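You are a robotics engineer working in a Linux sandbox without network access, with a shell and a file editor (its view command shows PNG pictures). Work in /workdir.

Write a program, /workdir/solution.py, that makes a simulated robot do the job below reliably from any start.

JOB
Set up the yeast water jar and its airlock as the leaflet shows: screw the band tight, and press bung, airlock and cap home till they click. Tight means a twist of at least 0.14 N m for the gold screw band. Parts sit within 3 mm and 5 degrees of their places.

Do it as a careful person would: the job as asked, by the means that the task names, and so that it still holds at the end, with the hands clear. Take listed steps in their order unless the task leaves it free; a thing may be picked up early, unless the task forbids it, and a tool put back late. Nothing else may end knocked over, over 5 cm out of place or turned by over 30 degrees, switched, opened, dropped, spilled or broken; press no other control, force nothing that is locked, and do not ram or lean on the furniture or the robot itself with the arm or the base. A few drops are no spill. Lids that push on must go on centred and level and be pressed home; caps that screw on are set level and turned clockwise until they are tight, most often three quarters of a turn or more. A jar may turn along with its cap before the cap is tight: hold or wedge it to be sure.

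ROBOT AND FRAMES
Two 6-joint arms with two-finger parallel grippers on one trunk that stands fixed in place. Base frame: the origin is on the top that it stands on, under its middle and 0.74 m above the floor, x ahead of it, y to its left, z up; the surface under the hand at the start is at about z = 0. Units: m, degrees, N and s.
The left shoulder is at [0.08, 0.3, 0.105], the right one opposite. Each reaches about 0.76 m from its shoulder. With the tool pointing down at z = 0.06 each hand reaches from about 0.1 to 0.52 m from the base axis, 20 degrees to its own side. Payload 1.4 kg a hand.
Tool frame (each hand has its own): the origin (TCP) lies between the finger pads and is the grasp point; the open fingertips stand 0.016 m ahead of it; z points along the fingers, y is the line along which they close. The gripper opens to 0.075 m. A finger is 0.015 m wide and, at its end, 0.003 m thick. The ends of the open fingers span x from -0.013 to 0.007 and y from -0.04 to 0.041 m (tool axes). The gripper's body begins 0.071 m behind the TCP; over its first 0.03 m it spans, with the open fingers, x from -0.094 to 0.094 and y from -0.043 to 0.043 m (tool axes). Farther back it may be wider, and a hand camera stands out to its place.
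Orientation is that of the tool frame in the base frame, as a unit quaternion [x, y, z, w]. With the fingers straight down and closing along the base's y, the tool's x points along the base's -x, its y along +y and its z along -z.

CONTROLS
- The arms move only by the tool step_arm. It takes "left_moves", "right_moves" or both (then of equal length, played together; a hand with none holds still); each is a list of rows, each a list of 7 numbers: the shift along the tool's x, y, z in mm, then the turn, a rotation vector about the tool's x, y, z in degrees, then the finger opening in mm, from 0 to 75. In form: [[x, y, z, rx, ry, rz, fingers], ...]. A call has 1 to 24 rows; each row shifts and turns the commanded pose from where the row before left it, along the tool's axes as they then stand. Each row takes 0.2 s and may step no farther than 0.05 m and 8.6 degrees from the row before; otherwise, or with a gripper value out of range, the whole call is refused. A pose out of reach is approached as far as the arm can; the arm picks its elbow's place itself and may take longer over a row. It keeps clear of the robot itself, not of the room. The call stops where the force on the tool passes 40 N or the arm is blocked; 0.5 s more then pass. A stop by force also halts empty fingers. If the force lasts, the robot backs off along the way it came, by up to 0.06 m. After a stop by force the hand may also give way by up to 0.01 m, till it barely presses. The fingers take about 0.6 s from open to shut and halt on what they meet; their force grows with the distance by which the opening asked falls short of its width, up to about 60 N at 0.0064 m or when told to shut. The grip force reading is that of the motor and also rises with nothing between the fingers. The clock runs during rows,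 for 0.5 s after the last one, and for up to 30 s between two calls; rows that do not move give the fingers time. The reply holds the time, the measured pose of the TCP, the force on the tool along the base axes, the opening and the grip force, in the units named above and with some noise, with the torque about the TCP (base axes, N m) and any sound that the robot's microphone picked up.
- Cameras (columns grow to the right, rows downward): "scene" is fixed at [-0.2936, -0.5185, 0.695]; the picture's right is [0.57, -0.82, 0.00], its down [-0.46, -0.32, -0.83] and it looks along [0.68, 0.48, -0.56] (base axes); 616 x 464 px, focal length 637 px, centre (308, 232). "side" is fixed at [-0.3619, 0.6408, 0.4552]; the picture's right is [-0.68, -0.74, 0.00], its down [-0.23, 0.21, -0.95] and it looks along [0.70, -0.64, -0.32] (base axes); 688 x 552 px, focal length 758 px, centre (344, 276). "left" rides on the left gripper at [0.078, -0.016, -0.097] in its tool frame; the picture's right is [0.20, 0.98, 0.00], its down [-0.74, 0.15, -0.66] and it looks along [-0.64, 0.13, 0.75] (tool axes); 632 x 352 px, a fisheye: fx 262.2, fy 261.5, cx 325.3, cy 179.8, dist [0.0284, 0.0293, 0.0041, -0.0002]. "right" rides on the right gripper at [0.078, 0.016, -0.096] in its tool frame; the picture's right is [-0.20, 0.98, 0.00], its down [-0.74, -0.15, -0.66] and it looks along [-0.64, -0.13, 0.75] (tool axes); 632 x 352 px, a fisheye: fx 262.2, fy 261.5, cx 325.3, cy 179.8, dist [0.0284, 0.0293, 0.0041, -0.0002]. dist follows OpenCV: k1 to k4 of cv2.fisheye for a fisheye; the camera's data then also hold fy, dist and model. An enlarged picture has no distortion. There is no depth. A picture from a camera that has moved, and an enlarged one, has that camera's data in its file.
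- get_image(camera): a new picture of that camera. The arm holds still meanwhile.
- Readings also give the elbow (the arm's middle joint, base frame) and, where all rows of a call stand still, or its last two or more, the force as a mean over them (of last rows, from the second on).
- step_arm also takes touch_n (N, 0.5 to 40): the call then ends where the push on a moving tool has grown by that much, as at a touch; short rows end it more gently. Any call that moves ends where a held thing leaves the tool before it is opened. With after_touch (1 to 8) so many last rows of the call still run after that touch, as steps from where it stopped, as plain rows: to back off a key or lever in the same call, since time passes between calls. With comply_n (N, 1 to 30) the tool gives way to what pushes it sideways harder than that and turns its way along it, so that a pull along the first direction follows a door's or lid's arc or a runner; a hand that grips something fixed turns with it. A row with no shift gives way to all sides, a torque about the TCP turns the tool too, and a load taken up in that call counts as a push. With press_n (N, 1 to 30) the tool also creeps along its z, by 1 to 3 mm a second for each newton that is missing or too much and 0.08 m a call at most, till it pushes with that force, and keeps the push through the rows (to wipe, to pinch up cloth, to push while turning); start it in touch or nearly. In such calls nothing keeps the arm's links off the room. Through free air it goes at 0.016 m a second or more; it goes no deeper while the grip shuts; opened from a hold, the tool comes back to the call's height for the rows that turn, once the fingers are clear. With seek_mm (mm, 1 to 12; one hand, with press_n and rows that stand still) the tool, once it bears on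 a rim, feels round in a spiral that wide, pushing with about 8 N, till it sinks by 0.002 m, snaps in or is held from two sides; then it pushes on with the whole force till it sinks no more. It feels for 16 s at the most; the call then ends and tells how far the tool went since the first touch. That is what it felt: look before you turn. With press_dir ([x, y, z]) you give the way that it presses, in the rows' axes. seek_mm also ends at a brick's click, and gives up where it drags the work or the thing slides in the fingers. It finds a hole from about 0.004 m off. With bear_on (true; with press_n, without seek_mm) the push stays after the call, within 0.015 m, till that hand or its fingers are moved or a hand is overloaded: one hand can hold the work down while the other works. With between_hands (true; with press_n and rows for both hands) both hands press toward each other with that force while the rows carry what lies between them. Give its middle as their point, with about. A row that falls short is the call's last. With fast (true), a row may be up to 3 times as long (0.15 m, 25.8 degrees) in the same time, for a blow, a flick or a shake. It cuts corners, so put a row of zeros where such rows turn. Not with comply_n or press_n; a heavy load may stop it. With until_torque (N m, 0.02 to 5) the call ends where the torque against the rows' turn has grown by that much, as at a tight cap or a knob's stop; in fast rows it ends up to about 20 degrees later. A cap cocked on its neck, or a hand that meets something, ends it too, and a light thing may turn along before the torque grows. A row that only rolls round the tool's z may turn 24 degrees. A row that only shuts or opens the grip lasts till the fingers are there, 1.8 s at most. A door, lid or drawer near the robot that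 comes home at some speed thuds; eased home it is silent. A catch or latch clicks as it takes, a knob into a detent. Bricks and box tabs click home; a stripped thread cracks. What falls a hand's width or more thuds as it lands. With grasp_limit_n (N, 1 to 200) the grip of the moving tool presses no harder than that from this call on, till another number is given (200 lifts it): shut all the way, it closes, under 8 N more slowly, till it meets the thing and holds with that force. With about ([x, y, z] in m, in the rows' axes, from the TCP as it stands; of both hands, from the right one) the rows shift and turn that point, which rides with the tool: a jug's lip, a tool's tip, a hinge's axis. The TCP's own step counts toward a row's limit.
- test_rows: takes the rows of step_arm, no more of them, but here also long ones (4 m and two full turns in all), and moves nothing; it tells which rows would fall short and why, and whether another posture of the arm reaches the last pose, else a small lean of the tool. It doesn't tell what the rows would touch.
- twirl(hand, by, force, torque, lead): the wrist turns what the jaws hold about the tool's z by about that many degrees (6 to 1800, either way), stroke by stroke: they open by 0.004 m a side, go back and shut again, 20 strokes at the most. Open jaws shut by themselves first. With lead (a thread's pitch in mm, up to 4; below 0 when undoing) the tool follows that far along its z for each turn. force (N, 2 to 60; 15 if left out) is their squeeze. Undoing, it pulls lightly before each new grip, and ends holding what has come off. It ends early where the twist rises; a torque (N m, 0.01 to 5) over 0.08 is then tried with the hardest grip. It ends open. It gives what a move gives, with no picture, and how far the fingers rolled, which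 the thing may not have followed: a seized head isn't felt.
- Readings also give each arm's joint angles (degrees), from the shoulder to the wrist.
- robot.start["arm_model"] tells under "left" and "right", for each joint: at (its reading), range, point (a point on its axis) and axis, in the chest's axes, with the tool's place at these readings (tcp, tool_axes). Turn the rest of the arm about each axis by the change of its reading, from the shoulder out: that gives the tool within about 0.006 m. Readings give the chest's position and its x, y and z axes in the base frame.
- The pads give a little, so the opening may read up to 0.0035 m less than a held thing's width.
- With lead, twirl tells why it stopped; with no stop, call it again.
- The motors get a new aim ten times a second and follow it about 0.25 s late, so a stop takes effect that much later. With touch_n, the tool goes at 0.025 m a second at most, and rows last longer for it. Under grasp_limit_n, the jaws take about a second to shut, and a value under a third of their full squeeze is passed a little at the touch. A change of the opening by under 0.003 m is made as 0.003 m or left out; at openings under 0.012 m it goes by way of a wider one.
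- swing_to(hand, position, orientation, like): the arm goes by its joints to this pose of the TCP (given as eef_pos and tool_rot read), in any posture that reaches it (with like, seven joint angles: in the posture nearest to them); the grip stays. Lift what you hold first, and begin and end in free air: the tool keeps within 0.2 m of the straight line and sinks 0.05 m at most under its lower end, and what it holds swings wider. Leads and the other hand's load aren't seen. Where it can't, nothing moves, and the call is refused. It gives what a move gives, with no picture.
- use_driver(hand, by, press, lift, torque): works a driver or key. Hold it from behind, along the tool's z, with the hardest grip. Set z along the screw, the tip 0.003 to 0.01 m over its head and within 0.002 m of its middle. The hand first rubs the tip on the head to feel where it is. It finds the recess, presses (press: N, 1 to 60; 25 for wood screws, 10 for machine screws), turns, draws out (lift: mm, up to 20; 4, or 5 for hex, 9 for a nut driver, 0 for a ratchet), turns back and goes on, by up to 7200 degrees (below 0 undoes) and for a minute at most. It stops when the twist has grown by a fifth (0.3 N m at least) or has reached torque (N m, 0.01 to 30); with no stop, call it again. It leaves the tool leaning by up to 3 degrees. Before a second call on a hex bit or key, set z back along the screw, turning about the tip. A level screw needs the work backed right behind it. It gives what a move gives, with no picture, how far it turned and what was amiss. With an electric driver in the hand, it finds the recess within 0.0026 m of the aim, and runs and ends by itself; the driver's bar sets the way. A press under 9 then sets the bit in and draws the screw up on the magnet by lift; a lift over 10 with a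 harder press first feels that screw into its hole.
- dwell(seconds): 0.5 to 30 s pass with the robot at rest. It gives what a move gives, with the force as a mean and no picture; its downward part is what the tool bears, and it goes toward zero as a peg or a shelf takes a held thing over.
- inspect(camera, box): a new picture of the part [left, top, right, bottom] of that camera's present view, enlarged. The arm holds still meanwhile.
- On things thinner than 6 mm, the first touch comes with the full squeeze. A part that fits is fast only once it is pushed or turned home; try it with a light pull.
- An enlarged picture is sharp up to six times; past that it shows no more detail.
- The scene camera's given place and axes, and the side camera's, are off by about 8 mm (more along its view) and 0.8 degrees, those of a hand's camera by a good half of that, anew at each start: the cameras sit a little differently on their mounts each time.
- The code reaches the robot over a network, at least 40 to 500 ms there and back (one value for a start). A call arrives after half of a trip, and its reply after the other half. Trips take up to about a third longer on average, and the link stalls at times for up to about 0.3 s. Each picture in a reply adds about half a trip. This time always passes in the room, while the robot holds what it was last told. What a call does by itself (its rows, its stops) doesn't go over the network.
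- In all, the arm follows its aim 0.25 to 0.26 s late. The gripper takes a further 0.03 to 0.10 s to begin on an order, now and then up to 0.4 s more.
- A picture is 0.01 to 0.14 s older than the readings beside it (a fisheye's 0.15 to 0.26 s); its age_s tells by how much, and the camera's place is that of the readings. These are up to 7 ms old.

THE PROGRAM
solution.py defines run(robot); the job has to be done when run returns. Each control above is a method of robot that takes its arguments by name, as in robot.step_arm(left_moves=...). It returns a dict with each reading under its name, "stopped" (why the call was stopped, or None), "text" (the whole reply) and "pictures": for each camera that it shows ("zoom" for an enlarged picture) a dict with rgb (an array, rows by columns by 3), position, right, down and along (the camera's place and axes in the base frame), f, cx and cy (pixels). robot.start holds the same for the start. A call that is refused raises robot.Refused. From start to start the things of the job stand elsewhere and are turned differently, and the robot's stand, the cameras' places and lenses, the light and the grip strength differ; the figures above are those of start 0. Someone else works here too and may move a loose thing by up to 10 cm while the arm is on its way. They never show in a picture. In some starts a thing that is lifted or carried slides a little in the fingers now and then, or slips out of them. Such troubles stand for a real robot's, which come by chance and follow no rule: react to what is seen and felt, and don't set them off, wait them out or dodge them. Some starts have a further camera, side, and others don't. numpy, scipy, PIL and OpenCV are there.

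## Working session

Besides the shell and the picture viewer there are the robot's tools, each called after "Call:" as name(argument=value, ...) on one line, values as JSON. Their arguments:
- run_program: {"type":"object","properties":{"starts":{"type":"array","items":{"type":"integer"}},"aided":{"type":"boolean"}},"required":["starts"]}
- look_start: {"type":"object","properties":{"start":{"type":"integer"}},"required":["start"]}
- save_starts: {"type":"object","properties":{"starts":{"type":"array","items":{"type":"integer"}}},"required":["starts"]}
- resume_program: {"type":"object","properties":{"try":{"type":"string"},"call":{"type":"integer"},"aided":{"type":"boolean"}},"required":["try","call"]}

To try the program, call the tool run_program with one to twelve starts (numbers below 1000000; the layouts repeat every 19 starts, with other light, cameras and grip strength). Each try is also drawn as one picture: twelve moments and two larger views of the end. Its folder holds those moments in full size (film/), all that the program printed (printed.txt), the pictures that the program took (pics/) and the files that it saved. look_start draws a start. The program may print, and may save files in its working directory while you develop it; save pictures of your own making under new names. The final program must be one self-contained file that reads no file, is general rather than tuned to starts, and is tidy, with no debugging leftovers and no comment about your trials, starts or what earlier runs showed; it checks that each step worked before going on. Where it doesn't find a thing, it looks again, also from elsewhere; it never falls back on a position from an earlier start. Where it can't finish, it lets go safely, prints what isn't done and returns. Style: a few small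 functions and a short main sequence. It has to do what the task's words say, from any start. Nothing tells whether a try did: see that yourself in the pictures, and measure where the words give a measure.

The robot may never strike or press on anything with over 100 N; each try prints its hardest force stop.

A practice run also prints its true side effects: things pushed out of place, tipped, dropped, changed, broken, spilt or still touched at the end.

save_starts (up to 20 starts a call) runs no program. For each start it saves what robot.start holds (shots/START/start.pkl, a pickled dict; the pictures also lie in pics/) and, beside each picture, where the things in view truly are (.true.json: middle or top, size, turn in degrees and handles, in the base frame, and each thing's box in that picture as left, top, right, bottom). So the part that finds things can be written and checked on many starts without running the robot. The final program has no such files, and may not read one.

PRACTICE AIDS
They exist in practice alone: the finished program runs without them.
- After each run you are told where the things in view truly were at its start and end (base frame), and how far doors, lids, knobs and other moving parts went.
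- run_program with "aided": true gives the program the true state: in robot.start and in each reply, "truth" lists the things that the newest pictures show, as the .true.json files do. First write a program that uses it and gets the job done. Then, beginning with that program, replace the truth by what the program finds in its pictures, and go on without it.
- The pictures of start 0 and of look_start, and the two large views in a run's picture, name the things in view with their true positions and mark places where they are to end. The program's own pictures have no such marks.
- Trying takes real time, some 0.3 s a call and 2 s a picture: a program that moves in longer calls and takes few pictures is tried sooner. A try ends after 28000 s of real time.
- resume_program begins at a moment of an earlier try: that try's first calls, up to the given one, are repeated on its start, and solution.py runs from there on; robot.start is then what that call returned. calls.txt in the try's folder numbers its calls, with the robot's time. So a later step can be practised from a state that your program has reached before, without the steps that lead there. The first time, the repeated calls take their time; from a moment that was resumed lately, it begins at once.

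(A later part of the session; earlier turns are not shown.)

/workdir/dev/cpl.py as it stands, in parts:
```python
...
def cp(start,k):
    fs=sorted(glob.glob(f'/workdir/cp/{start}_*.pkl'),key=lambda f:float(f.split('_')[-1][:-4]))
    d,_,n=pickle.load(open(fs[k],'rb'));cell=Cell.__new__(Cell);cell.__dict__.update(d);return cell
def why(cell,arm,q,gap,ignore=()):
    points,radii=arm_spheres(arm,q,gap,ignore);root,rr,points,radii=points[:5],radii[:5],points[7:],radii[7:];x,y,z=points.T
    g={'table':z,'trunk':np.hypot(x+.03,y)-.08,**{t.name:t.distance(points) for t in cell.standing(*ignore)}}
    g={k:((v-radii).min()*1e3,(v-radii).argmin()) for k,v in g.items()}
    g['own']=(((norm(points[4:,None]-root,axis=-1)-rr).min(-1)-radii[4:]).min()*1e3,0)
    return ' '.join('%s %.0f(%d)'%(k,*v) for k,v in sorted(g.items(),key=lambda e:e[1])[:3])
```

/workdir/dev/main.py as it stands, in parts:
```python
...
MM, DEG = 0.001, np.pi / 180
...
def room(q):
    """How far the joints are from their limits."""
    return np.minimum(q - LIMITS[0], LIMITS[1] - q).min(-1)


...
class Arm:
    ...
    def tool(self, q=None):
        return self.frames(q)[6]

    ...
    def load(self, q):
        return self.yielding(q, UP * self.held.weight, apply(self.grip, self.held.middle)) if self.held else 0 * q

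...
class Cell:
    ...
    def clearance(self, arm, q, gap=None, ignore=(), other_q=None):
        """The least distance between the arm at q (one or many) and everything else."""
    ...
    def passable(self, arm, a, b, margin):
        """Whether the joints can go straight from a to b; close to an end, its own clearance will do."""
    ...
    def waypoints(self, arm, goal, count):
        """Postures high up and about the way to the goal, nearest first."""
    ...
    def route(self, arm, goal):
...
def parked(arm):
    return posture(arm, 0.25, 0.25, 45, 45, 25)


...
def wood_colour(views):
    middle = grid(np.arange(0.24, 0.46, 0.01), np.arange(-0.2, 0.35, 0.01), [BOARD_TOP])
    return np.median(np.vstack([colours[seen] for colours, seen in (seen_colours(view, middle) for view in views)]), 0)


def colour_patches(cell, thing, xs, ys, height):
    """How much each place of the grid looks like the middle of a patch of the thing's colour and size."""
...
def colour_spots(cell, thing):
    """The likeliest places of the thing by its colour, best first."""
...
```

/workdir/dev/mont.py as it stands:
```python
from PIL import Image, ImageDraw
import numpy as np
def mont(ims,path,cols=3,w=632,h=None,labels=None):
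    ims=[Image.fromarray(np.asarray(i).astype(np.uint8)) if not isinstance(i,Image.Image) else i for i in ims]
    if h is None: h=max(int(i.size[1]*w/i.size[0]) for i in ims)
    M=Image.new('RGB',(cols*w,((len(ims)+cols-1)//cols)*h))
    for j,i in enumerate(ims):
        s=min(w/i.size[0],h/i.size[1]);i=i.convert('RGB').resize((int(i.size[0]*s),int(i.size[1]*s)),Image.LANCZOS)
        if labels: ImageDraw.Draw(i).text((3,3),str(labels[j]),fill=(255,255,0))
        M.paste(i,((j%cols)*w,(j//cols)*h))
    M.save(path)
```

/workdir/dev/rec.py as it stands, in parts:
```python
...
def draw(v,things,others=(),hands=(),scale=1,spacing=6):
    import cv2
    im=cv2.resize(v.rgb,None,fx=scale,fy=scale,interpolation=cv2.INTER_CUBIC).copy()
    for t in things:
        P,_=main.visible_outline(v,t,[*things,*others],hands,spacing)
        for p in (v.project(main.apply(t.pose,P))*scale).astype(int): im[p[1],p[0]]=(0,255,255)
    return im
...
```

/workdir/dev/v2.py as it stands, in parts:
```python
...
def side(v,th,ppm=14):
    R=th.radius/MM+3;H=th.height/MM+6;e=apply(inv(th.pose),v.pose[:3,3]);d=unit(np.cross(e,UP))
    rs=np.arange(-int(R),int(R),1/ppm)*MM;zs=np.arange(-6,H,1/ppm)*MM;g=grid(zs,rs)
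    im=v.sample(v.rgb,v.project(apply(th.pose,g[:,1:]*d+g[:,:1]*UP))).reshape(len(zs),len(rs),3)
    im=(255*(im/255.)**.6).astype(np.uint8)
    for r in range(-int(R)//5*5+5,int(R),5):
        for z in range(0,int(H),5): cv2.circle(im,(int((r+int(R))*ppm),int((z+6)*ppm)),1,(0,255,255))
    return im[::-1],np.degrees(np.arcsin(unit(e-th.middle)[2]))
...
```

View /workdir/runs/032_start161/film.png

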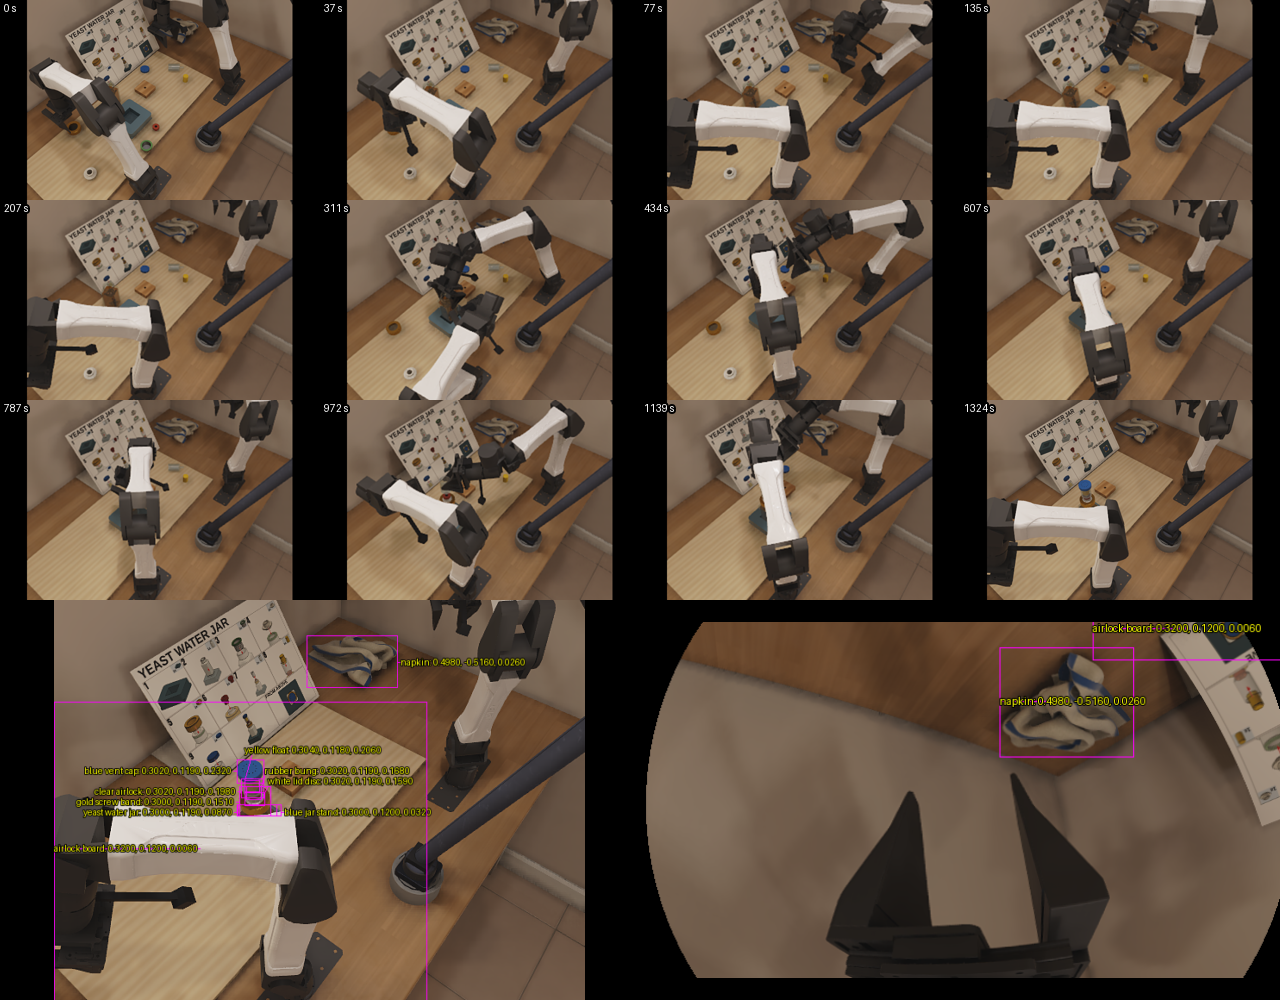

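```bash
cd /workdir; ls runs/032_start161/film; cat dev/lg.sh; for s in 161 156 163 152; do echo == $s; grep -E "^check|truth" runs/032_start$s/log.txt | awk '/^check/{p=1} p' | grep -E "^check|truth" | tail -32 | cut -c1-130 | awk '/^check/{print; n=0; next} {n++; if(n==3) print}'; done
```

```text
00_0s.png
01_37s.png
02_77s.png
03_135s.png
04_207s.png
05_311s.png
06_434s.png
07_607s.png
08_787s.png
09_972s.png
10_1139s.png
11_1324s.png
#!/bin/bash
# lg.sh start from to
f=$(ls -d /workdir/runs/*$1 | tail -1)/log.txt
awk -v a="$2" -v b="$3" '$0~"CHECKPOINT "a{p=1} b!=""&&$0~"CHECKPOINT "b{p=0} p' $f | grep -v -E "^  File|^    |^$|${4:-^ gauge|^press}" | sed -z 's/\n  -> show/ s/g' | sed 's/  */ /g' | cut -c1-170
== 161
check strainer [ 1.16 -0.89  0.24] True True
   truth strainer [300. 120. 141.] 0 believed [297.89 118.5  140.69] 0.25
check disc [ 0.43 -0.57  0.41] True True
   truth disc [300. 119. 159.] 0 believed [297.97 118.04 159.32] 0.4
check band [ 1.13 -0.21  0.15] True True
   truth band [300. 120. 151.] 0 believed [297.19 119.13 151.32] 0.16
check bung [0.65 0.04 2.04] True True
   truth bung [301. 119. 168.] 0 believed [297.85 118.19 169.45] 2.04
check airlock [0.76 1.38 0.29] False False
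   truth airlock [302. 120. 199.] 0 believed [298.59 118.63 200.81] 0.27
check airlock [ 1.93 -0.64  0.62] True True
   truth airlock [300. 120. 198.] 0 believed [296.67 119.18 198.78] 0.63
check float [0.77 1.34 0.03] True True
   truth float [301. 119. 206.] 0 believed [297.71 118.9  206.77] 0.03
check cap [0.04 0.26 0.29] True True
   truth cap [302. 119. 232.] 0 believed [298.11 118.27 233.18] 0.28
== 156
   truth strainer [328.   2. 141.] 0 believed [324.84  -7.11 140.62] 0.03
check disc [ 0.9  -0.44  0.34] True True
   truth disc [330.   3. 159.] 0 believed [325.4   -6.45 159.46] 0.36
check band [ 0.85 -0.21  0.29] True True
   truth band [329.   2. 151.] 0 believed [325.2   -7.06 151.33] 0.28
check bung [ 0.31 -0.05  1.35] True True
   truth bung [330.   4. 169.] 0 believed [325.53  -5.75 169.37] 1.33
check airlock [0.11 1.22 0.55] False False
   truth airlock [331.   4. 199.] 0 believed [325.81  -5.86 200.64] 0.55
check airlock [ 2.65 -0.7   0.06] True True
   truth airlock [329.   1. 198.] 0 believed [323.54  -7.52 198.72] 0.08
check float [0.24 1.81 0.43] True True
   truth float [331.   3. 206.] 0 believed [325.91  -5.65 207.23] 0.41
check cap [0.4  0.3  0.52] True True
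   truth cap [331.   3. 232.] 0 believed [325.18  -5.97 233.22] 0.53
== 163
check jar [ 0.99 -0.08  0.48] True True
check strainer [ 0.42 -0.92  0.06] True True
   truth strainer [376. -76. 141.] 0 believed [371.59 -78.1  140.67] 0.07
check disc [ 0.64 -0.47  0.12] True True
   truth disc [377. -75. 159.] 0 believed [372.08 -77.66 159.42] 0.13
check band [ 0.59 -0.2   0.33] True True
   truth band [376. -76. 151.] 0 believed [371.82 -77.85 151.35] 0.33
check bung [0.32 0.25 0.59] True True
   truth bung [377. -75. 169.] 1 believed [372.03 -77.08 169.69] 0.59
check airlock [0.31 0.56 0.26] True True
   truth airlock [377. -75. 198.] 0 believed [372.62 -77.27 200.  ] 0.27
check float [1.35 1.39 0.47] True True
   truth float [378. -76. 206.] 0 believed [373.22 -77.97 206.84] 0.47
check cap [ 0.21 -0.19  0.1 ] True True
   truth cap [378. -75. 232.] 0 believed [372.02 -77.01 232.75] 0.1
== 152
   truth airlock [ 344. -156.   31.] 90 believed [ 336.32 -159.85   25.42] 89.93
check disc [ 1.01 -0.46  0.2 ] True True
   truth disc [336.  36. 159.] 0 believed [329.81  34.26 159.43] 0.2
check band [ 0.53 -0.17  0.16] True True
   truth band [335.  37. 151.] 0 believed [329.26  34.84 151.36] 0.16
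check bung [0.48 0.11 2.02] True True
   truth bung [336.  36. 169.] 0 believed [329.61  33.95 169.51] 2.02
check airlock [1.28 0.63 0.43] False False
   truth airlock [336.  37. 199.] 0 believed [329.79  34.93 200.04] 0.43
check airlock [ 1.09 -0.44  0.78] True True
   truth airlock [335.  37. 198.] 0 believed [330.21  33.35 198.96] 0.79
check float [1.06 1.6  0.5 ] True True
   truth float [336.  36. 206.] 0 believed [329.05  34.63 207.  ] 0.5
check cap [0.13 0.38 0.44] True True
   truth cap [336.  36. 232.] 0 believed [329.7   34.03 233.28] 0.44
```

```bash
cd /workdir; for s in 161 156 163 165; do echo == $s; dev/lg.sh $s cap "" "^ gauge|^ refine|^ rough|^pregrasp|^sunk|^gripped" | awk '/^dip/{p=1} p||/^plan/' | cut -c1-140; done
```

```text
== 161
plan cap 4.65 left 61.0 35.0 6.5 0 s47 s48
dip [ 1.07 0.11 71.74] 75.0 [-0.7 1.4 1. ]
bear 0 65.0 [ 0.76 0.26 66.25 0.26 -0.21 0. ] [ 0.9 -0.9 2.4] 44.0 1.63 False s50
 measure [-0.57 -0.12 0.21 -0.04 -0.36 -0.08] 44.0
bear 2 65.0 [-0. 0.1 66.34 0.2 -0.45 0. ] [-1.9 1.7 1.8] 44.0 11.72 False
press 3.5 [-0.02 0.1 65.85 0.18 -0.19 0. ] [-1.8 0.8 3.8] 43.5 16.22 False
press 5.0 [-0.11 0.1 65.81 0.18 -0.17 0. ] [-0.4 0.1 4.5] 43.5 21.53 False
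press 6.5 [-0.41 0.08 65.61 0.17 -0.08 0. ] [1. 0.2 5. ] 43.5 26.85 False
press 8.0 [-0.46 0.08 65.43 0.17 -0.04 0. ] [-0.5 0.9 6.6] 43.5 31.36 False
press 9.5 [-0.5 0.08 65.28 0.17 -0.02 0. ] [0.3 0. 9.1] 43.5 36.67 False
press 11.0 [-0.68 0.07 64.82 0.16 0.11 -0. ] [ 0.3 0.3 10.6] 43.5 41.4 False
press 12.5 [-1.34 0.04 63.53 0.14 0.36 -0. ] [ 0. -0.1 12.3] 43.5 44.56 True s51
check cap [0.04 0.26 0.29] True True
 truth airlock [302. 119. 198.] 0 believed [298.13 118.26 199.42] 0.02
 truth float [304. 118. 206.] 0 believed [297.97 119.1 205.42] 0.02
 truth cap [302. 119. 232.] 0 believed [298.11 118.27 233.18] 0.28
cpu 236 t 1324.0
== 156
plan cap 3.9 right 61.0 35.0 6.5 0 s43 s44
dip [ 0.4 0.4 71.63] 75.0 [-1.1 -2. 0.4]
bear 0 65.0 [ 2.21 0.39 66.7 -0.2 -0.38 -0. ] [0.8 1.9 3.9] 43.4 2.48 False s47
 measure [-1.71 -1.11 1.52 1.12 4.21 -0.07] 43.4
bear 2 65.0 [-0.13 -0.93 66.74 0.06 -0.45 0. ] [2.2 1.7 4.5] 43.4 7.6 False
press 3.5 [-0.32 -0.86 65.7 -0.07 -0.26 -0. ] [-1.8 -0.3 2.3] 43.2 19.77 False
press 5.0 [-0.35 -0.83 65.32 -0.06 -0.07 -0. ] [-1. -2.4 2.5] 43.2 25.29 False
press 6.5 [-0.59 -0.44 65.22 -0.06 0. 0. ] [-0.2 -0.5 5.1] 43.2 32.23 False
press 8.0 [-0.64 -0.32 65.05 -0.05 0.04 0. ] [-0.6 -0.6 7.5] 43.2 38.64 False
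press 9.5 [-0.69 -0.21 64.85 -0.05 0.08 0. ] [0.2 0.3 8.9] 43.2 45.28 False
press 11.0 [-1.34 -0.17 64.05 -0.05 0.27 0. ] [-0.2 -0.9 9.1] 43.2 51.09 False
press 12.5 [-1.66 -0.17 63.51 -0.04 0.42 0. ] [-0.5 -1.3 10.4] 43.2 55.09 False
press 14.0 [-2.33 0.09 61.97 0.04 0.8 -0. ] [-1.1 -0.9 10.9] 43.2 59.09 True s48
check cap [0.4 0.3 0.52] True True
 truth airlock [331. 3. 198.] 0 believed [325.55 -5.73 199.42] 0.02
 truth float [332. 5. 206.] 0 believed [326.23 -5.36 205.43] 0.02
 truth cap [331. 3. 232.] 0 believed [325.18 -5.97 233.22] 0.53
cpu 239 t 1570.4
== 163
plan cap 3.64 right 61.0 35.0 6.5 0 s40 s41
dip [-0.58 0.7 70.59] 75.0 [-0.8 -1.3 -0.4]
bear 0 65.0 [ 1.7 0.06 66.08 0.06 -0.08 0. ] [2.3 1.8 2.7] 44.1 2.55 False s45
 measure [-0.96 0.21 0.19 -0.14 -1.74 -0.02] 44.1
bear 2 65.0 [-0.15 0.55 65.52 -0.08 -0.21 -0. ] [-1.9 -2.1 -0.4] 44.1 8.98 False
press 3.5 [ 0.43 0.51 65.46 -0.01 0. 0. ] [ 0.4 -0.2 5.9] 43.7 15.37 False
press 5.0 [ 0.53 0.51 65.24 -0.01 -0. -0. ] [0.3 1.2 8.6] 43.7 22.08 False
press 6.5 [ 0.25 0.49 64.38 -0.01 0.02 0. ] [1. 0.6 6.4] 43.7 27.7 False
press 8.0 [ 0.15 0.48 64.15 -0.01 0.06 0. ] [-0.5 -0.4 5.8] 43.7 31.45 False
press 9.5 [-0.08 0.47 64.06 -0.01 0.11 0. ] [ 0.1 -0.2 6.6] 43.7 36.65 False
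press 11.0 [-0.52 0.44 63.85 -0.02 0.22 0. ] [-0.6 0. 7.2] 43.7 41.82 False
press 12.5 [-0.85 0.42 63.58 -0.02 0.31 0. ] [-0.4 -0.5 9.8] 43.7 46.55 False
press 14.0 [-1.38 0.39 62.37 -0.04 0.61 0. ] [-0.1 1.5 11.2] 43.7 50.09 True s46
check cap [ 0.21 -0.19 0.1 ] True True
 truth airlock [377. -75. 198.] 0 believed [372.23 -77.05 199.45] 0.01
 truth float [379. -75. 206.] 0 believed [373.27 -77.53 205.47] 0.01
 truth cap [378. -75. 232.] 0 believed [372.02 -77.01 232.75] 0.1
cpu 217 t 1158.2
== 165
plan cap 3.84 left 61.0 40.0 6.5 0 s41 s42
dip [-0.31 -0.45 71.99] 75.0 [-0.5 0.7 -0.9]
bear 0 65.0 [ 0.44 1.12 67.58 -0.34 -0.56 -0. ] [ 1.9 -0.7 0.7] 43.7 2.01 False s45
 measure [-0.46 -0.47 0.29 0.23 0.27 -0.01] 43.7
bear 2 65.0 [-0.8 0.67 64.88 -0.13 0.1 0. ] [0.1 0.3 1.7] 43.7 13.76 False
press 3.5 [-1.08 0.2 64.7 -0.12 0.16 0. ] [-0.2 0.6 2.2] 43.4 15.05 False
press 5.0 [-1.23 0.22 64.13 -0.11 0.25 0. ] [ 0.4 -0.2 4.1] 43.4 21.88 False
press 6.5 [-1.42 0.06 63.6 -0.16 0.32 0. ] [-0.4 0.8 4. ] 43.4 27.42 False
press 8.0 [-1.41 0.01 63.17 -0.16 0.41 0. ] [-0.2 1.6 4.5] 43.4 33.09 False
press 9.5 [-1.6 -0.36 63.06 -0.21 0.46 0. ] [0. 0.6 6.2] 43.4 39.21 False
press 11.0 [-1.86 -0.5 62.5 -0.24 0.55 0. ] [-0.3 0.9 7.4] 43.4 45.61 False
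press 12.5 [-2.52 -0.72 61.92 -0.29 0.74 0. ] [-1.4 1.3 8.3] 43.4 50.31 False
press 14.0 [-2.7 -1.01 60.23 -0.33 1.12 0. ] [-0.7 0.6 9.2] 43.4 54.19 True s46
check cap [ 0.57 -1.08 0.1 ] True True
 truth airlock [339. 37. 198.] 0 believed [332.06 51.2 199.41] 0.01
 truth float [339. 37. 206.] 0 believed [332.36 51.09 205.41] 0.01
 truth cap [339. 37. 232.] 0 believed [332.55 50.94 231.82] 0.12
cpu 224 t 1229.3
```

```bash
cd /workdir; dev/lg.sh 160 bung "" "^ gauge"; grep -A8 -m3 TROUBLE runs/032_start160/log.txt | grep -E "TROUBLE|File" | cut -c1-150
```

```text
CHECKPOINT bung call 501 t 800.6
plan bung 5.55 left 44.0 20.0 16.5 0
TROUBLE bung the left arm has no free way
TROUBLE bung the left arm has no free way
TROUBLE bung the left arm has no free way
TROUBLE bung the left arm has no free way
spot stand [366. 194.] [0.5]
spot stand [350. 218.] [0.42]
spot stand [350. 214.] [0.44]
 truth stand [382. 215. 32.] 0 believed [380.99 186.8 32.32] 0.2
stand moved [ -0.48 -35.87 0. 0. 0. 0.17]
spot rest [409.88 12.81] [0.8]
 truth rest [410. 5. 23.] 0 believed [409.38 12.7 23.23] 0.18
spot cap [ 441.58 -140.61] [0.75 0.24 0.37]
 truth cap [ 439. -147. 18.] 0 believed [ 441.31 -139.64 16.94] 0.19
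spot float [227.42 -63.42] [0.75 0.28 0.36]
 truth float [228. -67. 30.] 0 believed [227.32 -63.93 32.07] 0.17
spot airlock [462.67 110.81] [0.21 0.49 0.36 0.2 ]
 truth airlock [463. 103. 31.] 90 believed [460.24 110.35 33.23] 86.91
spot bung [290. -10.] [0.57 0.38 0.27 0.2 ]
spot bung [290. -10.] [0.53 0.37 0.25 0.17]
spot bung [290. -10.] [0.51 0.37 0.25 0.2 ]
 truth bung [291. -16. 24.] 0 believed [291.53 -10.72 22.03] 0.37
plan bung 7.83 left 44.0 20.0 16.5 0
pregrasp 0.65 [-1.02 -0.9 1.06 0.99 0.98 0.03] [-51.73 11.96 97.83 48.79 8.53 18.35] s21
sunk [ 0.7 -0.09 2.2 -0.03 1.06 -0.23] [-0.09 -0.09 -2.31]
gripped 23.1 [ 0.77 -0.09 2.37 -0.01 1.11 -0.24]
 rough 0.31 0.41
 refine [0.45 0.19 0.3 0.22] on base [ 4.46 -6.59 39.34 1.48 -1.19 -0.95] s22
TROUBLE bung the disc is not where it was
TROUBLE bung the left arm cannot reach that far
TROUBLE bung the left arm cannot reach that far
TROUBLE bung the left arm cannot reach that far
cpu 1066 t 1202.8
TROUBLE bung the left arm has no free way
  File "/workdir/dev/main.py", line 1248, in pick
  File "/workdir/dev/main.py", line 1146, in take
  File "/workdir/dev/main.py", line 709, in travel
TROUBLE bung the left arm has no free way
  File "/workdir/dev/main.py", line 817, in look_around
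  File "/workdir/dev/main.py", line 721, in park
  File "/workdir/dev/main.py", line 709, in travel
TROUBLE bung the left arm has no free way
  File "/workdir/dev/main.py", line 817, in look_around
  File "/workdir/dev/main.py", line 721, in park
  File "/workdir/dev/main.py", line 709, in travel
```

```bash
cd /workdir; cat dev/cpl.py; dev/lg.sh 160 band bung "^ gauge|^ refine|^ rough"; dev/lg.sh 152 strainer band "^ gauge|^ refine|^ rough|^bear|^ measure|^dip" | head -90
```

```text
import sys,pickle,glob;sys.path.insert(0,'/workdir/dev')
import main
from main import *
np.set_printoptions(linewidth=200,suppress=True,precision=1)
def cp(start,k):
    fs=sorted(glob.glob(f'/workdir/cp/{start}_*.pkl'),key=lambda f:float(f.split('_')[-1][:-4]))
    d,_,n=pickle.load(open(fs[k],'rb'));cell=Cell.__new__(Cell);cell.__dict__.update(d);return cell
def why(cell,arm,q,gap,ignore=()):
    points,radii=arm_spheres(arm,q,gap,ignore);root,rr,points,radii=points[:5],radii[:5],points[7:],radii[7:];x,y,z=points.T
    g={'table':z,'trunk':np.hypot(x+.03,y)-.08,**{t.name:t.distance(points) for t in cell.standing(*ignore)}}
    g={k:((v-radii).min()*1e3,(v-radii).argmin()) for k,v in g.items()}
    g['own']=(((norm(points[4:,None]-root,axis=-1)-rr).min(-1)-radii[4:]).min()*1e3,0)
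    return ' '.join('%s %.0f(%d)'%(k,*v) for k,v in sorted(g.items(),key=lambda e:e[1])[:3])
CHECKPOINT band call 281 t 514.0
plan band 4.76 left 73.0 30.0 8.0 0
pregrasp 0.69 [-0.84 0.06 0.09 0.08 0.29 0.01] [ 25.78 4.35 110.79 32.77 -1.83 -4.74] s16
sunk [ 0.28 0.1 -0.01 -0.1 0.15 0.17] [-0.27 -0.04 -0.13]
gripped 55.9 [ 0.26 0.1 0.05 -0.1 0.14 0.17] s17
 measure [0.62 0.74 0.61 0.17 0.35 2.15] 55.9 s18
 measure [-0.6 -0.38 0.16 0.06 0.04 -0.06] 55.9
dip [ 0.18 -0.21 4.19] 8.7 [-1.3 -0.9 -0.5]
bear 0 -2.5 [-1.36 0.14 -2.59 0.29 0.35 -0. ] [ 2.5 -1. 3.2] 55.9 2.93 False s19
 measure [ 0.03 0.09 -0.18 -0.52 -0.04 -1.21] 55.9
stroke 22 40 -3.65 -3.75
stroke 61 40 -6.42 -5.48
stroke 100 40 -7.56 -7.22
twists 136 [ 8 9 10 9 8 9 9 5 6 3 9 6 8 6 5 8 7 5 6 9 6 8 5 4 8 8 7 7 6 7 6 6 7 8 5 6 5 5 12 5 9 7 11 9 6 7 8 9 4 6 5 7 4 7 7 8 1 7 5 6 6 6 3 2 9 8
 8 5 6 7 11 4 10 9 4 3 5 11 11 6 10 5 5 4 7 10 6 9 9 8 9 3 9 5 6 8 7 6 5 5 3 6 4 7 10 9 5 10 5 5 11 11 3 4 5 8 7 7 7 9 8 8 7 7 6 7 10 9 11 13 19 22
 24 30 28 77] -9.43 s20
check band [ 0.46 -0.19 0.38] True True
 truth strainer [382. 215. 141.] 0 believed [379.94 222.71 141.59] 0.01
 truth disc [382. 215. 159.] 0 believed [380.45 222.76 159.89] 0.01
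 truth band [382. 215. 151.] 0 believed [380.08 222.89 151.35] 0.38
CHECKPOINT strainer call 175 t 343.1
plan strainer 5.33 left 62.5 20.0 21.0 0
pregrasp 0.07 [ 5.59 4.59 9.07 0.31 -0.74 -0. ] [-31.09 -31.95 132.21 64.67 -14.4 -46.99] s07
TROUBLE strainer the strainer is not where it was
spot strainer [220.72 232.42] [0.06 0.08 0.09]
spot strainer [298. 218.] [0.76 0.35 0.25]
 truth strainer [303. 215. 27.] 0 believed [299.05 212.48 26.78] 0.3
plan strainer 6.27 left 62.5 20.0 21.0 0
pregrasp 0.72 [-1.53 2.04 0.03 0.35 0.26 0. ] [-21.5 -16.16 124.09 51.54 -4.39 -14.59] s08
sunk [ 0.17 0.15 -0.15 -0.61 1.01 0.12] [-0.19 0.17 0.09]
gripped 45.2 [ 1.07 0.25 1.28 -0.71 1.4 0.16] s09 s10 s11 s12 s13
check strainer [ 0.36 -0.98 0.07] True True
 truth stand [335. 37. 32.] 0 believed [329. 34.96 32. ] 0.0
 truth jar [335. 37. 87.] 0 believed [329.16 35.29 87.5 ] 0.0
 truth strainer [335. 38. 141.] 0 believed [328.87 35.51 140.62] 0.07
CHECKPOINT disc call 274 t 494.4
plan disc inf
plan disc 2.68 left 43.0 30.0 15.0 0
plan disc inf
plan disc 2.93 right 43.0 30.0 15.0 0
plan disc inf
plan disc 2.7 left 43.0 30.0 15.0 0
plan disc inf
plan disc 2.68 left 43.0 30.0 15.0 0
plan disc inf
plan disc 2.91 right 43.0 30.0 15.0 0
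plan disc inf
plan disc 2.78 left 43.0 25.0 15.0 0
plan disc inf
plan disc 2.82 right 43.0 35.0 15.0 0
plan disc inf
plan disc 2.88 right 43.0 40.0 15.0 0
plan disc inf
plan disc 2.88 right 43.0 40.0 15.0 0
plan disc inf
plan disc 2.96 right 43.0 35.0 15.0 0
plan disc inf
plan disc 3.12 left 43.0 30.0 15.0 0
plan disc inf
plan disc 2.98 left 43.0 35.0 15.0 0
plan disc inf
plan disc 3.45 right 43.0 30.0 15.0 0
plan disc inf
plan disc 3.02 right 43.0 35.0 15.0 0
plan disc inf
plan disc 3.07 right 43.0 40.0 15.0 0
plan disc inf
plan disc inf
plan disc inf
plan disc 3.44 right 43.0 40.0 15.0 0
plan disc inf
plan disc 3.32 right 43.0 30.0 15.0 0
plan disc inf
plan disc 3.26 left 43.0 30.0 15.0 0
plan disc inf
plan disc 3.28 right 43.0 35.0 15.0 0
plan disc inf
plan disc 3.04 right 43.0 35.0 15.0 0
plan disc inf
plan disc 2.78 left 43.0 35.0 15.0 0
plan disc inf
plan disc 2.9 left 43.0 35.0 15.0 0
plan disc inf
plan disc 3.14 left 43.0 30.0 15.0 0
plan disc inf
plan disc 3.48 right 43.0 40.0 15.0 0
plan disc inf
plan disc 3.51 left 43.0 25.0 15.0 0
plan disc inf
plan disc 3.09 left 43.0 30.0 15.0 0
plan disc inf
plan disc 2.97 left 43.0 40.0 15.0 0
plan disc inf
plan disc 2.89 left 43.0 40.0 15.0 0
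plan disc inf
plan disc 2.86 left 43.0 40.0 15.0 0
plan disc inf
plan disc 2.92 left 43.0 35.0 15.0 0
plan disc inf
plan disc 3.13 left 43.0 30.0 15.0 0
plan disc inf
plan disc 3.14 left 43.0 25.0 15.0 0
plan disc inf
plan disc 3.13 left 43.0 25.0 15.0 0
plan disc inf
plan disc 3.26 left 43.0 40.0 15.0 0
plan disc inf
plan disc 4.11 left 43.0 40.0 15.0 0
plan disc inf
plan disc 2.96 left 43.0 40.0 15.0 0
```

View /workdir/runs/032_start160/film.png

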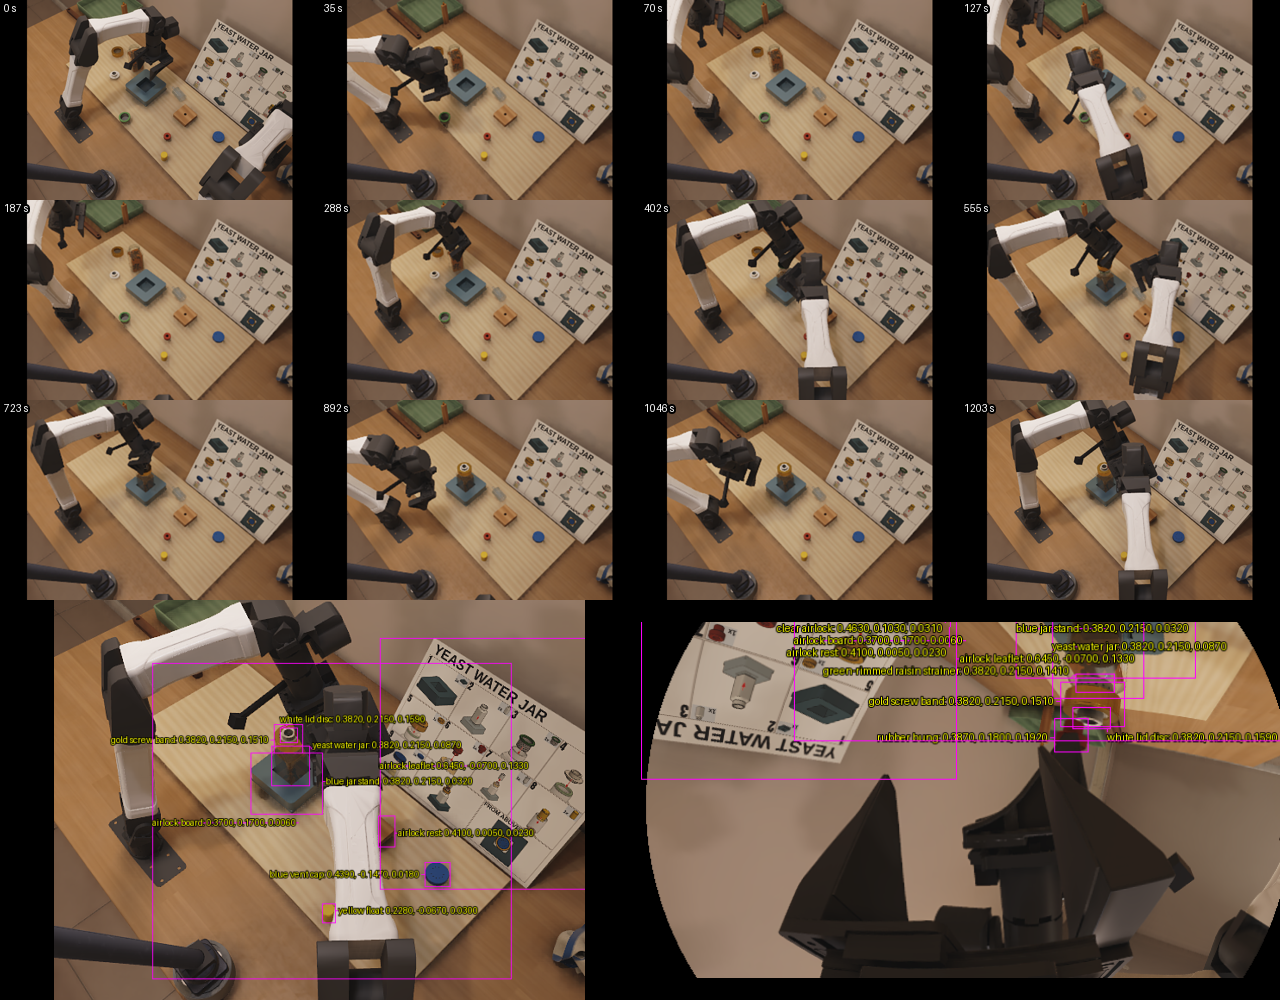

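```bash
cd /workdir; grep -E "^spot|truth|TROUBLE|stand moved|pregrasp" runs/032_start152/log.txt | sed -n '/disc no hand/,$p' | grep -v -E "rest|cap|float|airlock|bung|band" | head -60 | cut -c1-140; echo; grep -E "spot disc|truth disc" runs/032_start152/log.txt | head -4; cat > dev/e1.py <<'EOF'
from cpl import *
cell=cp(160,4);L,R=cell.arms
print(L.q/DEG,R.q/DEG,room(L.q)/DEG,cell.clearance(L,L.q)*1e3,why(cell,L,L.q,L.gap),L.gap,L.tool()[:3,3]*1e3)
R.q=parked(R);print(cell.clearance(L,L.q)*1e3)
for g in (parked(L),):
    t=np.linspace(0,1,30)[:,None];print(cell.clearance(L,L.q+t*(g-L.q))*1e3)
    for k in range(5):
        try: print(len(cell.route(L,g)))
        except Blocked as e: print(e)
v=cell.waypoints(L,parked(L),600);print(len(v),sum(cell.passable(L,L.q,x,.01) for x in v))
EOF
cd dev; python3 e1.py
```

```text
TROUBLE disc no hand can take the disc as it lies
spot disc [ 515.29 -367.05] [0.47 0.45 0.51 0.38]
spot disc [ 530. -354.] [0.39 0.4  0.58 0.28]
   truth disc [310. 330.  22.] 0 believed [ 524.19 -341.25   16.53] 131.87
TROUBLE disc no hand can take the disc as it lies
spot stand [329.    34.96] [0.73]
   truth stand [335.  37.  32.] 0 believed [328.34  34.19  31.95] 0.04
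stand moved [-0.6  -0.82 -0.   -0.   -0.    0.28]
spot disc [ 524.19 -341.25] [0.32 0.33 0.35 0.28]
spot disc [ 530. -354.] [0.34 0.42 0.6  0.31]
   truth disc [310. 330.  22.] 0 believed [ 523.33 -339.42   19.35] 131.19
TROUBLE disc no hand can take the disc as it lies
spot stand [329.    34.96] [0.74]
   truth stand [335.  37.  32.] 0 believed [328.01  34.59  31.97] 0.11
stand moved [-0.94 -0.47 -0.   -0.   -0.    0.36]
spot disc [ 523.33 -339.42] [0.38 0.42 0.61 0.29]
   truth disc [310. 330.  22.] 0 believed [ 512.9  -347.02   31.08] 130.2
TROUBLE disc no hand can take the disc as it lies
spot stand [329.    34.96] [0.83]
   truth stand [335.  37.  32.] 0 believed [327.66  34.27  31.7 ] 0.14
stand moved [-1.31 -0.74 -0.    0.    0.    0.12]
spot disc [ 512.9  -347.02] [0.45 0.46 0.46 0.34]
spot disc [ 530. -354.] [0.33 0.44 0.47 0.28]
spot disc [ 530. -226.] [0.2  0.21 0.57 0.15]
   truth disc [310. 330.  22.] 0 believed [ 526.49 -240.45   15.43] 131.47
TROUBLE disc no hand can take the disc as it lies
spot stand [329.    34.96] [0.79]
   truth stand [335.  37.  32.] 0 believed [328.27  34.79  32.23] 0.07
stand moved [-0.73 -0.24  0.   -0.    0.    0.32]
spot disc [ 526.49 -240.45] [0.18 0.26 0.42 0.22]
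spot disc [ 530. -350.] [0.3  0.36 0.41 0.25]
spot disc [302. 322.] [0.84 0.36 0.24 0.41]
   truth disc [310. 330.  22.] 0 believed [306.25 328.41  24.2 ] 0.13
pregrasp 0.92 [-1.32  0.18 -0.5   0.33  0.12  0.  ] [ -3.83 -16.06 126.03  55.39 -20.28 -54.9 ]
   truth jar [335.  37.  87.] 0 believed [329.04  35.38  87.51] 0.0
   truth strainer [336.  37. 141.] 0 believed [329.19  35.05 141.59] 0.0
   truth disc [336.  36. 159.] 0 believed [329.81  34.26 159.43] 0.2
pregrasp 0.66 [-1.73  0.68 -0.54 -0.    0.18 -0.02] [ -3.42 -13.33 127.44  34.51   1.37   2.23]
   truth strainer [335.  37. 141.] 0 believed [329.47  35.09 141.59] 0.01
   truth disc [335.  37. 159.] 0 believed [329.49  34.34 159.88] 0.0
pregrasp 0.62 [-0.13  2.18  0.09  1.43  0.35 -0.05] [-55.23 -19.82 129.28  43.06   3.19   4.81]
   truth disc [336.  36. 159.] 0 believed [329.68  33.92 159.91] 0.01
pregrasp 0.53 [-6.22  0.38  2.06  0.36 -0.23 -0.18] [ 38.85 -36.74 147.98  22.99  15.02  20.37]
pregrasp 0.55 [ 2.8   1.47 -0.68  0.92 -0.94 -0.02] [-45.13  -3.61  77.06  65.71  -2.9   -3.63]
pregrasp 0.76 [-1.85  4.84 -2.4  -0.2  -0.04  3.54] [-70.11  17.18 100.15  15.26  -2.11  -2.68]
pregrasp 0.8 [-1.62  1.99  0.61  0.26  0.29 -0.01] [-62.17  38.38  70.36  28.32  -1.18  -1.92]

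spot disc [ 530. -354.] [0.31 0.36 0.6  0.33]
   truth disc [310. 330.  22.] 0 believed [ 515.29 -367.05   16.37] 135.38
spot disc [ 515.29 -367.05] [0.47 0.45 0.51 0.38]
spot disc [ 530. -354.] [0.39 0.4  0.58 0.28]
[-5.6  6.8 88.9 74.1 30.6 69.2] [70.8 23.7 70.2 40.5 27.6 44. ] 13.900990689687617 6.160412854629083 jar 6(21) band 7(9) disc 12(9) 0.0726 [378.5 225.5 162.9]
6.160412854629083
[  6.2   5.1   5.3   6.9  11.9  15.8  19.7  26.   34.7  40.6  49.6  55.7  64.   72.5  78.4  86.2  94.  103.1 102.8  99.2  95.8  92.6  89.8  87.2  84.9  83.   81.4  80.2  79.3  78.8]
the left arm has no free way
the left arm has no free way
the left arm has no free way
the left arm has no free way
the left arm has no free way
285 0
```

```bash
cd /workdir; cat > dev/e2.py <<'EOF'
import sys;sys.path.insert(0,'/workdir/dev')
from rec import *
from main import *
from mont import mont
cell,V,D=load('/workdir/runs/032_start152')
print(len(V),[(i,v.arm.side[0],v.fisheye is not None) for i,v in enumerate(V)][-14:])
v=V[-1];ims=[draw(v,[cell.disc],scale=1)]
cell.views=[v for v in V if v.fisheye is not None]
for a in cell.arms: a.wood=wood_colour([v for v in cell.views if v.arm is a])
cell.disc.pose=None
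xs, ys = np.arange(0.07, 0.6, 4 * MM), np.arange(-0.55, 0.65, 4 * MM)
s=colour_patches(cell,cell.disc,xs,ys,.014).reshape(len(xs),-1);print(s.max(),[p*1e3 for p in colour_spots(cell,cell.disc)])
ims.append(cv2.cvtColor((np.clip(s/s.max(),0,1)*255).astype(np.uint8)[::-1,::-1].copy(),cv2.COLOR_GRAY2RGB))
ims+=[cell.views[1].rgb,cell.views[5].rgb]
mont(ims,'/tmp/m.png',cols=2,w=600,h=400)
EOF
python3 dev/e2.py; for d in runs/032_* runs/027_*; do echo -n "${d#runs/} "; awk '/CHECKPOINT/{exit} /^spot/{n[$2]++; last[$2]=$0} END{for(k in n){s=last[k]; sub(/.*\[/,"",s); sub(/\]/,"",s); split(s,a," "); m=0; for(i in a) if(a[i]>m) m=a[i]; printf "%s%s %.2f  ",substr(k,1,4),(n[k]>1?"x"n[k]:""),m}}' $d/log.txt; echo; done
```

```text
31 [(17, 'r', False), (18, 'r', False), (19, 'r', False), (20, 'r', False), (21, 'r', False), (22, 'r', False), (23, 'l', False), (24, 'l', False), (25, 'l', False), (26, 'r', False), (27, 'r', False), (28, 'l', False), (29, 'r', False), (30, 'r', False)]
0.3262556366999742 [array([ 526., -350.,    0.]), array([ 526., -234.,    0.]), array([298., 326.,   0.]), array([526., -94.,   0.])]
032_start152 bung 0.60  jar 0.54  cap 0.72  stra 0.75  rest 0.86  disc 0.60  airl 0.49  band 0.67  floa 0.83  
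032_start153 bung 0.67  jar 0.52  cap 0.73  stra 0.68  rest 0.82  disc 0.76  airl 0.51  band 0.62  floa 0.65  
032_start156 bung 0.58  jar 0.54  cap 0.75  stra 0.72  rest 0.82  discx2 0.83  airl 0.58  band 0.66  floa 0.65  
032_start160 bung 0.73  jar 0.58  cap 0.73  stra 0.72  rest 0.78  discx2 0.82  airl 0.47  band 0.64  floa 0.76  
032_start161 bung 0.63  jar 0.50  cap 0.78  stra 0.67  rest 0.83  discx2 0.83  airl 0.43  band 0.65  floa 0.72  
032_start162 bung 0.66  jar 0.62  cap 0.80  stra 0.70  rest 0.80  discx2 0.80  airl 0.41  band 0.72  floa 0.67  
032_start163 bung 0.59  jar 0.51  cap 0.85  stra 0.73  rest 0.83  discx2 0.83  airl 0.43  band 0.72  floa 0.81  
032_start164 bung 0.72  jar 0.53  cap 0.73  stra 0.72  rest 0.86  discx3 0.83  airl 0.52  band 0.69  floa 0.76  
032_start165 bung 0.64  jar 0.57  cap 0.80  stra 0.71  rest 0.86  disc 0.76  airl 0.48  band 0.63  floa 0.74  
032_start167 bung 0.60  jar 0.55  cap 0.76  stra 0.73  rest 0.77  disc 0.88  airl 0.44  band 0.69  floa 0.76  
032_start168 bung 0.62  jar 0.49  cap 0.84  stra 0.66  rest 0.78  disc 0.78  airlx2 0.53  band 0.60  floa 0.69  
032_start170 bung 0.66  jar 0.47  cap 0.74  stra 0.73  rest 0.85  discx3 0.85  airl 0.50  band 0.67  floax3 0.70  
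027_start134 bung 0.64  jar 0.56  cap 0.77  stra 0.71  rest 0.84  disc 0.82  airlx5 0.52  band 0.65  floa 0.75  
027_start135 bung 0.72  jar 0.60  cap 0.84  stra 0.74  rest 0.87  disc 0.86  airl 0.49  bandx6 0.63  floa 0.82  
027_start136 bung 0.64  jar 0.53  cap 0.72  stra 0.71  rest 0.86  disc 0.79  airlx3 0.55  band 0.65  floa 0.78  
027_start137 bung 0.62  jarx4 0.53  cap 0.84  stra 0.72  rest 0.78  discx2 0.86  airl 0.49  band 0.63  floa 0.80  
027_start138 bung 0.60  jar 0.54  cap 0.78  stra 0.71  rest 0.87  disc 0.80  airl 0.53  band 0.66  floa 0.68  
027_start139 bung 0.59  jar 0.55  cap 0.78  stra 0.70  rest 0.85  disc 0.89  airl 0.41  band 0.65  floa 0.76  
027_start140 bung 0.75  jar 0.57  cap 0.86  stra 0.73  rest 0.84  disc 0.82  airl 0.45  band 0.65  floa 0.74  
027_start142 bung 0.66  jar 0.59  cap 0.85  stra 0.76  rest 0.88  discx3 0.86  airl 0.48  band 0.66  floa 0.79  
027_start144 bung 0.60  jar 0.59  cap 0.83  stra 0.63  rest 0.82  discx2 0.85  airl 0.44  band 0.68  floa 0.72  
027_start147 bung 0.58  jar 0.60  cap 0.74  stra 0.73  rest 0.83  discx2 0.86  airl 0.42  band 0.68  floa 0.82  
027_start150 bung 0.66  jar 0.57  cap 0.84  stra 0.69  rest 0.74  discx2 0.82  airl 0.50  band 0.64  floa 0.73  
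027_start151 bung 0.61  jar 0.53  cap 0.75  stra 0.78  rest 0.88  disc 0.84  airl 0.52  band 0.68  floax2 0.68  
```

View /tmp/m.png

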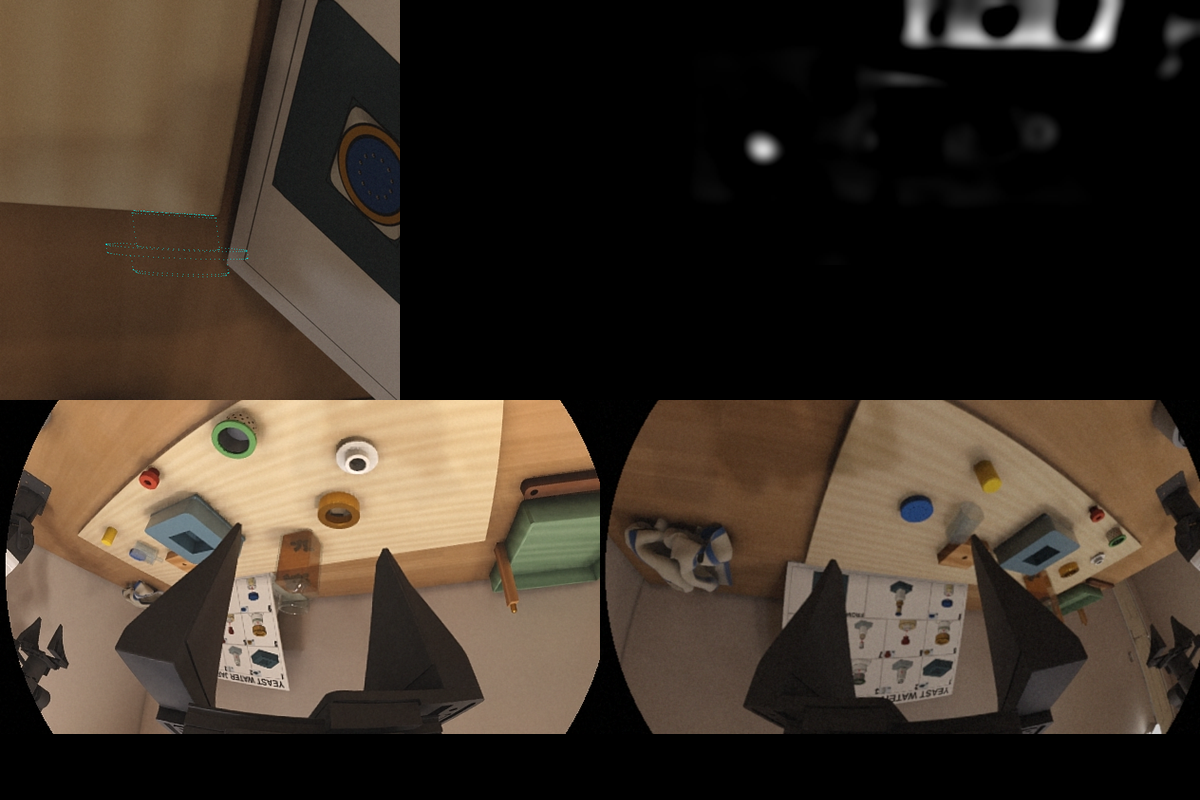

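```bash
cd /workdir; ls runs/032_start161/pics | tail -8; cat dev/vf.py; for s in 152 153 156 161 162 163 164 165 167 168 170; do echo == $s $(grep -E "^plan cap" runs/032_start$s/log.txt | tail -1); grep -E "^check|truth" runs/032_start$s/log.txt | awk '/^check (bung|airlock|float|cap)/{printf "\n%s:",$2;p=1;next} p&&/truth/{s=$0; sub(/believed.*/,"",s); gsub(/[][.]| +truth/,"",s); gsub(/ +/," ",s); printf "%s |",s}' | tail -3; echo; done
```

```text
926_zoom.json
926_zoom.png
928_zoom.json
928_zoom.png
942_zoom.json
942_zoom.png
944_zoom.json
944_zoom.png
"""views from a run's pics folder"""
from cpl import *
import json,cv2
def view(cell,path,side=None,gap=.075):
    d=json.load(open(path+'.json'));d['rgb']=cv2.imread(path+'.png')[...,::-1].copy();best=None
    for arm in cell.arms:
        q=solve_joints(camera_pose(d)@inv(arm.mount),arm.base)
        if room(q)>-.02 and (side is None or arm.side[0]==side):
            c=norm(arm.base[:3,3]-d['position'])
            if best is None or c<best[0]: best=c,arm,q
    _,arm,arm.q=best;arm.slack=arm.slack*0;arm.gap=gap
    return View(d,arm.tool()@arm.eye(),arm)
== 152 plan cap 3.85 left 61.0 40.0 6.5 0

== 153 plan cap 4.15 left 61.0 35.0 6.5 0

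== 156 plan cap 3.9 right 61.0 35.0 6.5 0

== 161 plan cap 4.65 left 61.0 35.0 6.5 0

== 162 plan cap 4.68 left 61.0 40.0 6.5 0

== 163 plan cap 3.64 right 61.0 35.0 6.5 0

== 164 plan cap 4.84 left 61.0 40.0 6.5 0

== 165 plan cap 3.84 left 61.0 40.0 6.5 0

== 167 plan cap 3.98 right 61.0 40.0 6.5 0

== 168 plan cap 4.14 left 61.0 40.0 6.5 0

== 170 plan cap 4.29 left 61.0 40.0 6.5 0
awk: cmd. line:1: error: invalid collating element: /[][.]| +truth/
awk: cmd. line:1: error: invalid collating element: /[][.]| +truth/
awk: cmd. line:1: error: invalid collating element: /[][.]| +truth/
awk: cmd. line:1: error: invalid collating element: /[][.]| +truth/
awk: cmd. line:1: error: invalid collating element: /[][.]| +truth/
awk: cmd. line:1: error: invalid collating element: /[][.]| +truth/
awk: cmd. line:1: error: invalid collating element: /[][.]| +truth/
awk: cmd. line:1: error: invalid collating element: /[][.]| +truth/
awk: cmd. line:1: error: invalid collating element: /[][.]| +truth/
awk: cmd. line:1: error: invalid collating element: /[][.]| +truth/
awk: cmd. line:1: error: invalid collating element: /[][.]| +truth/
```

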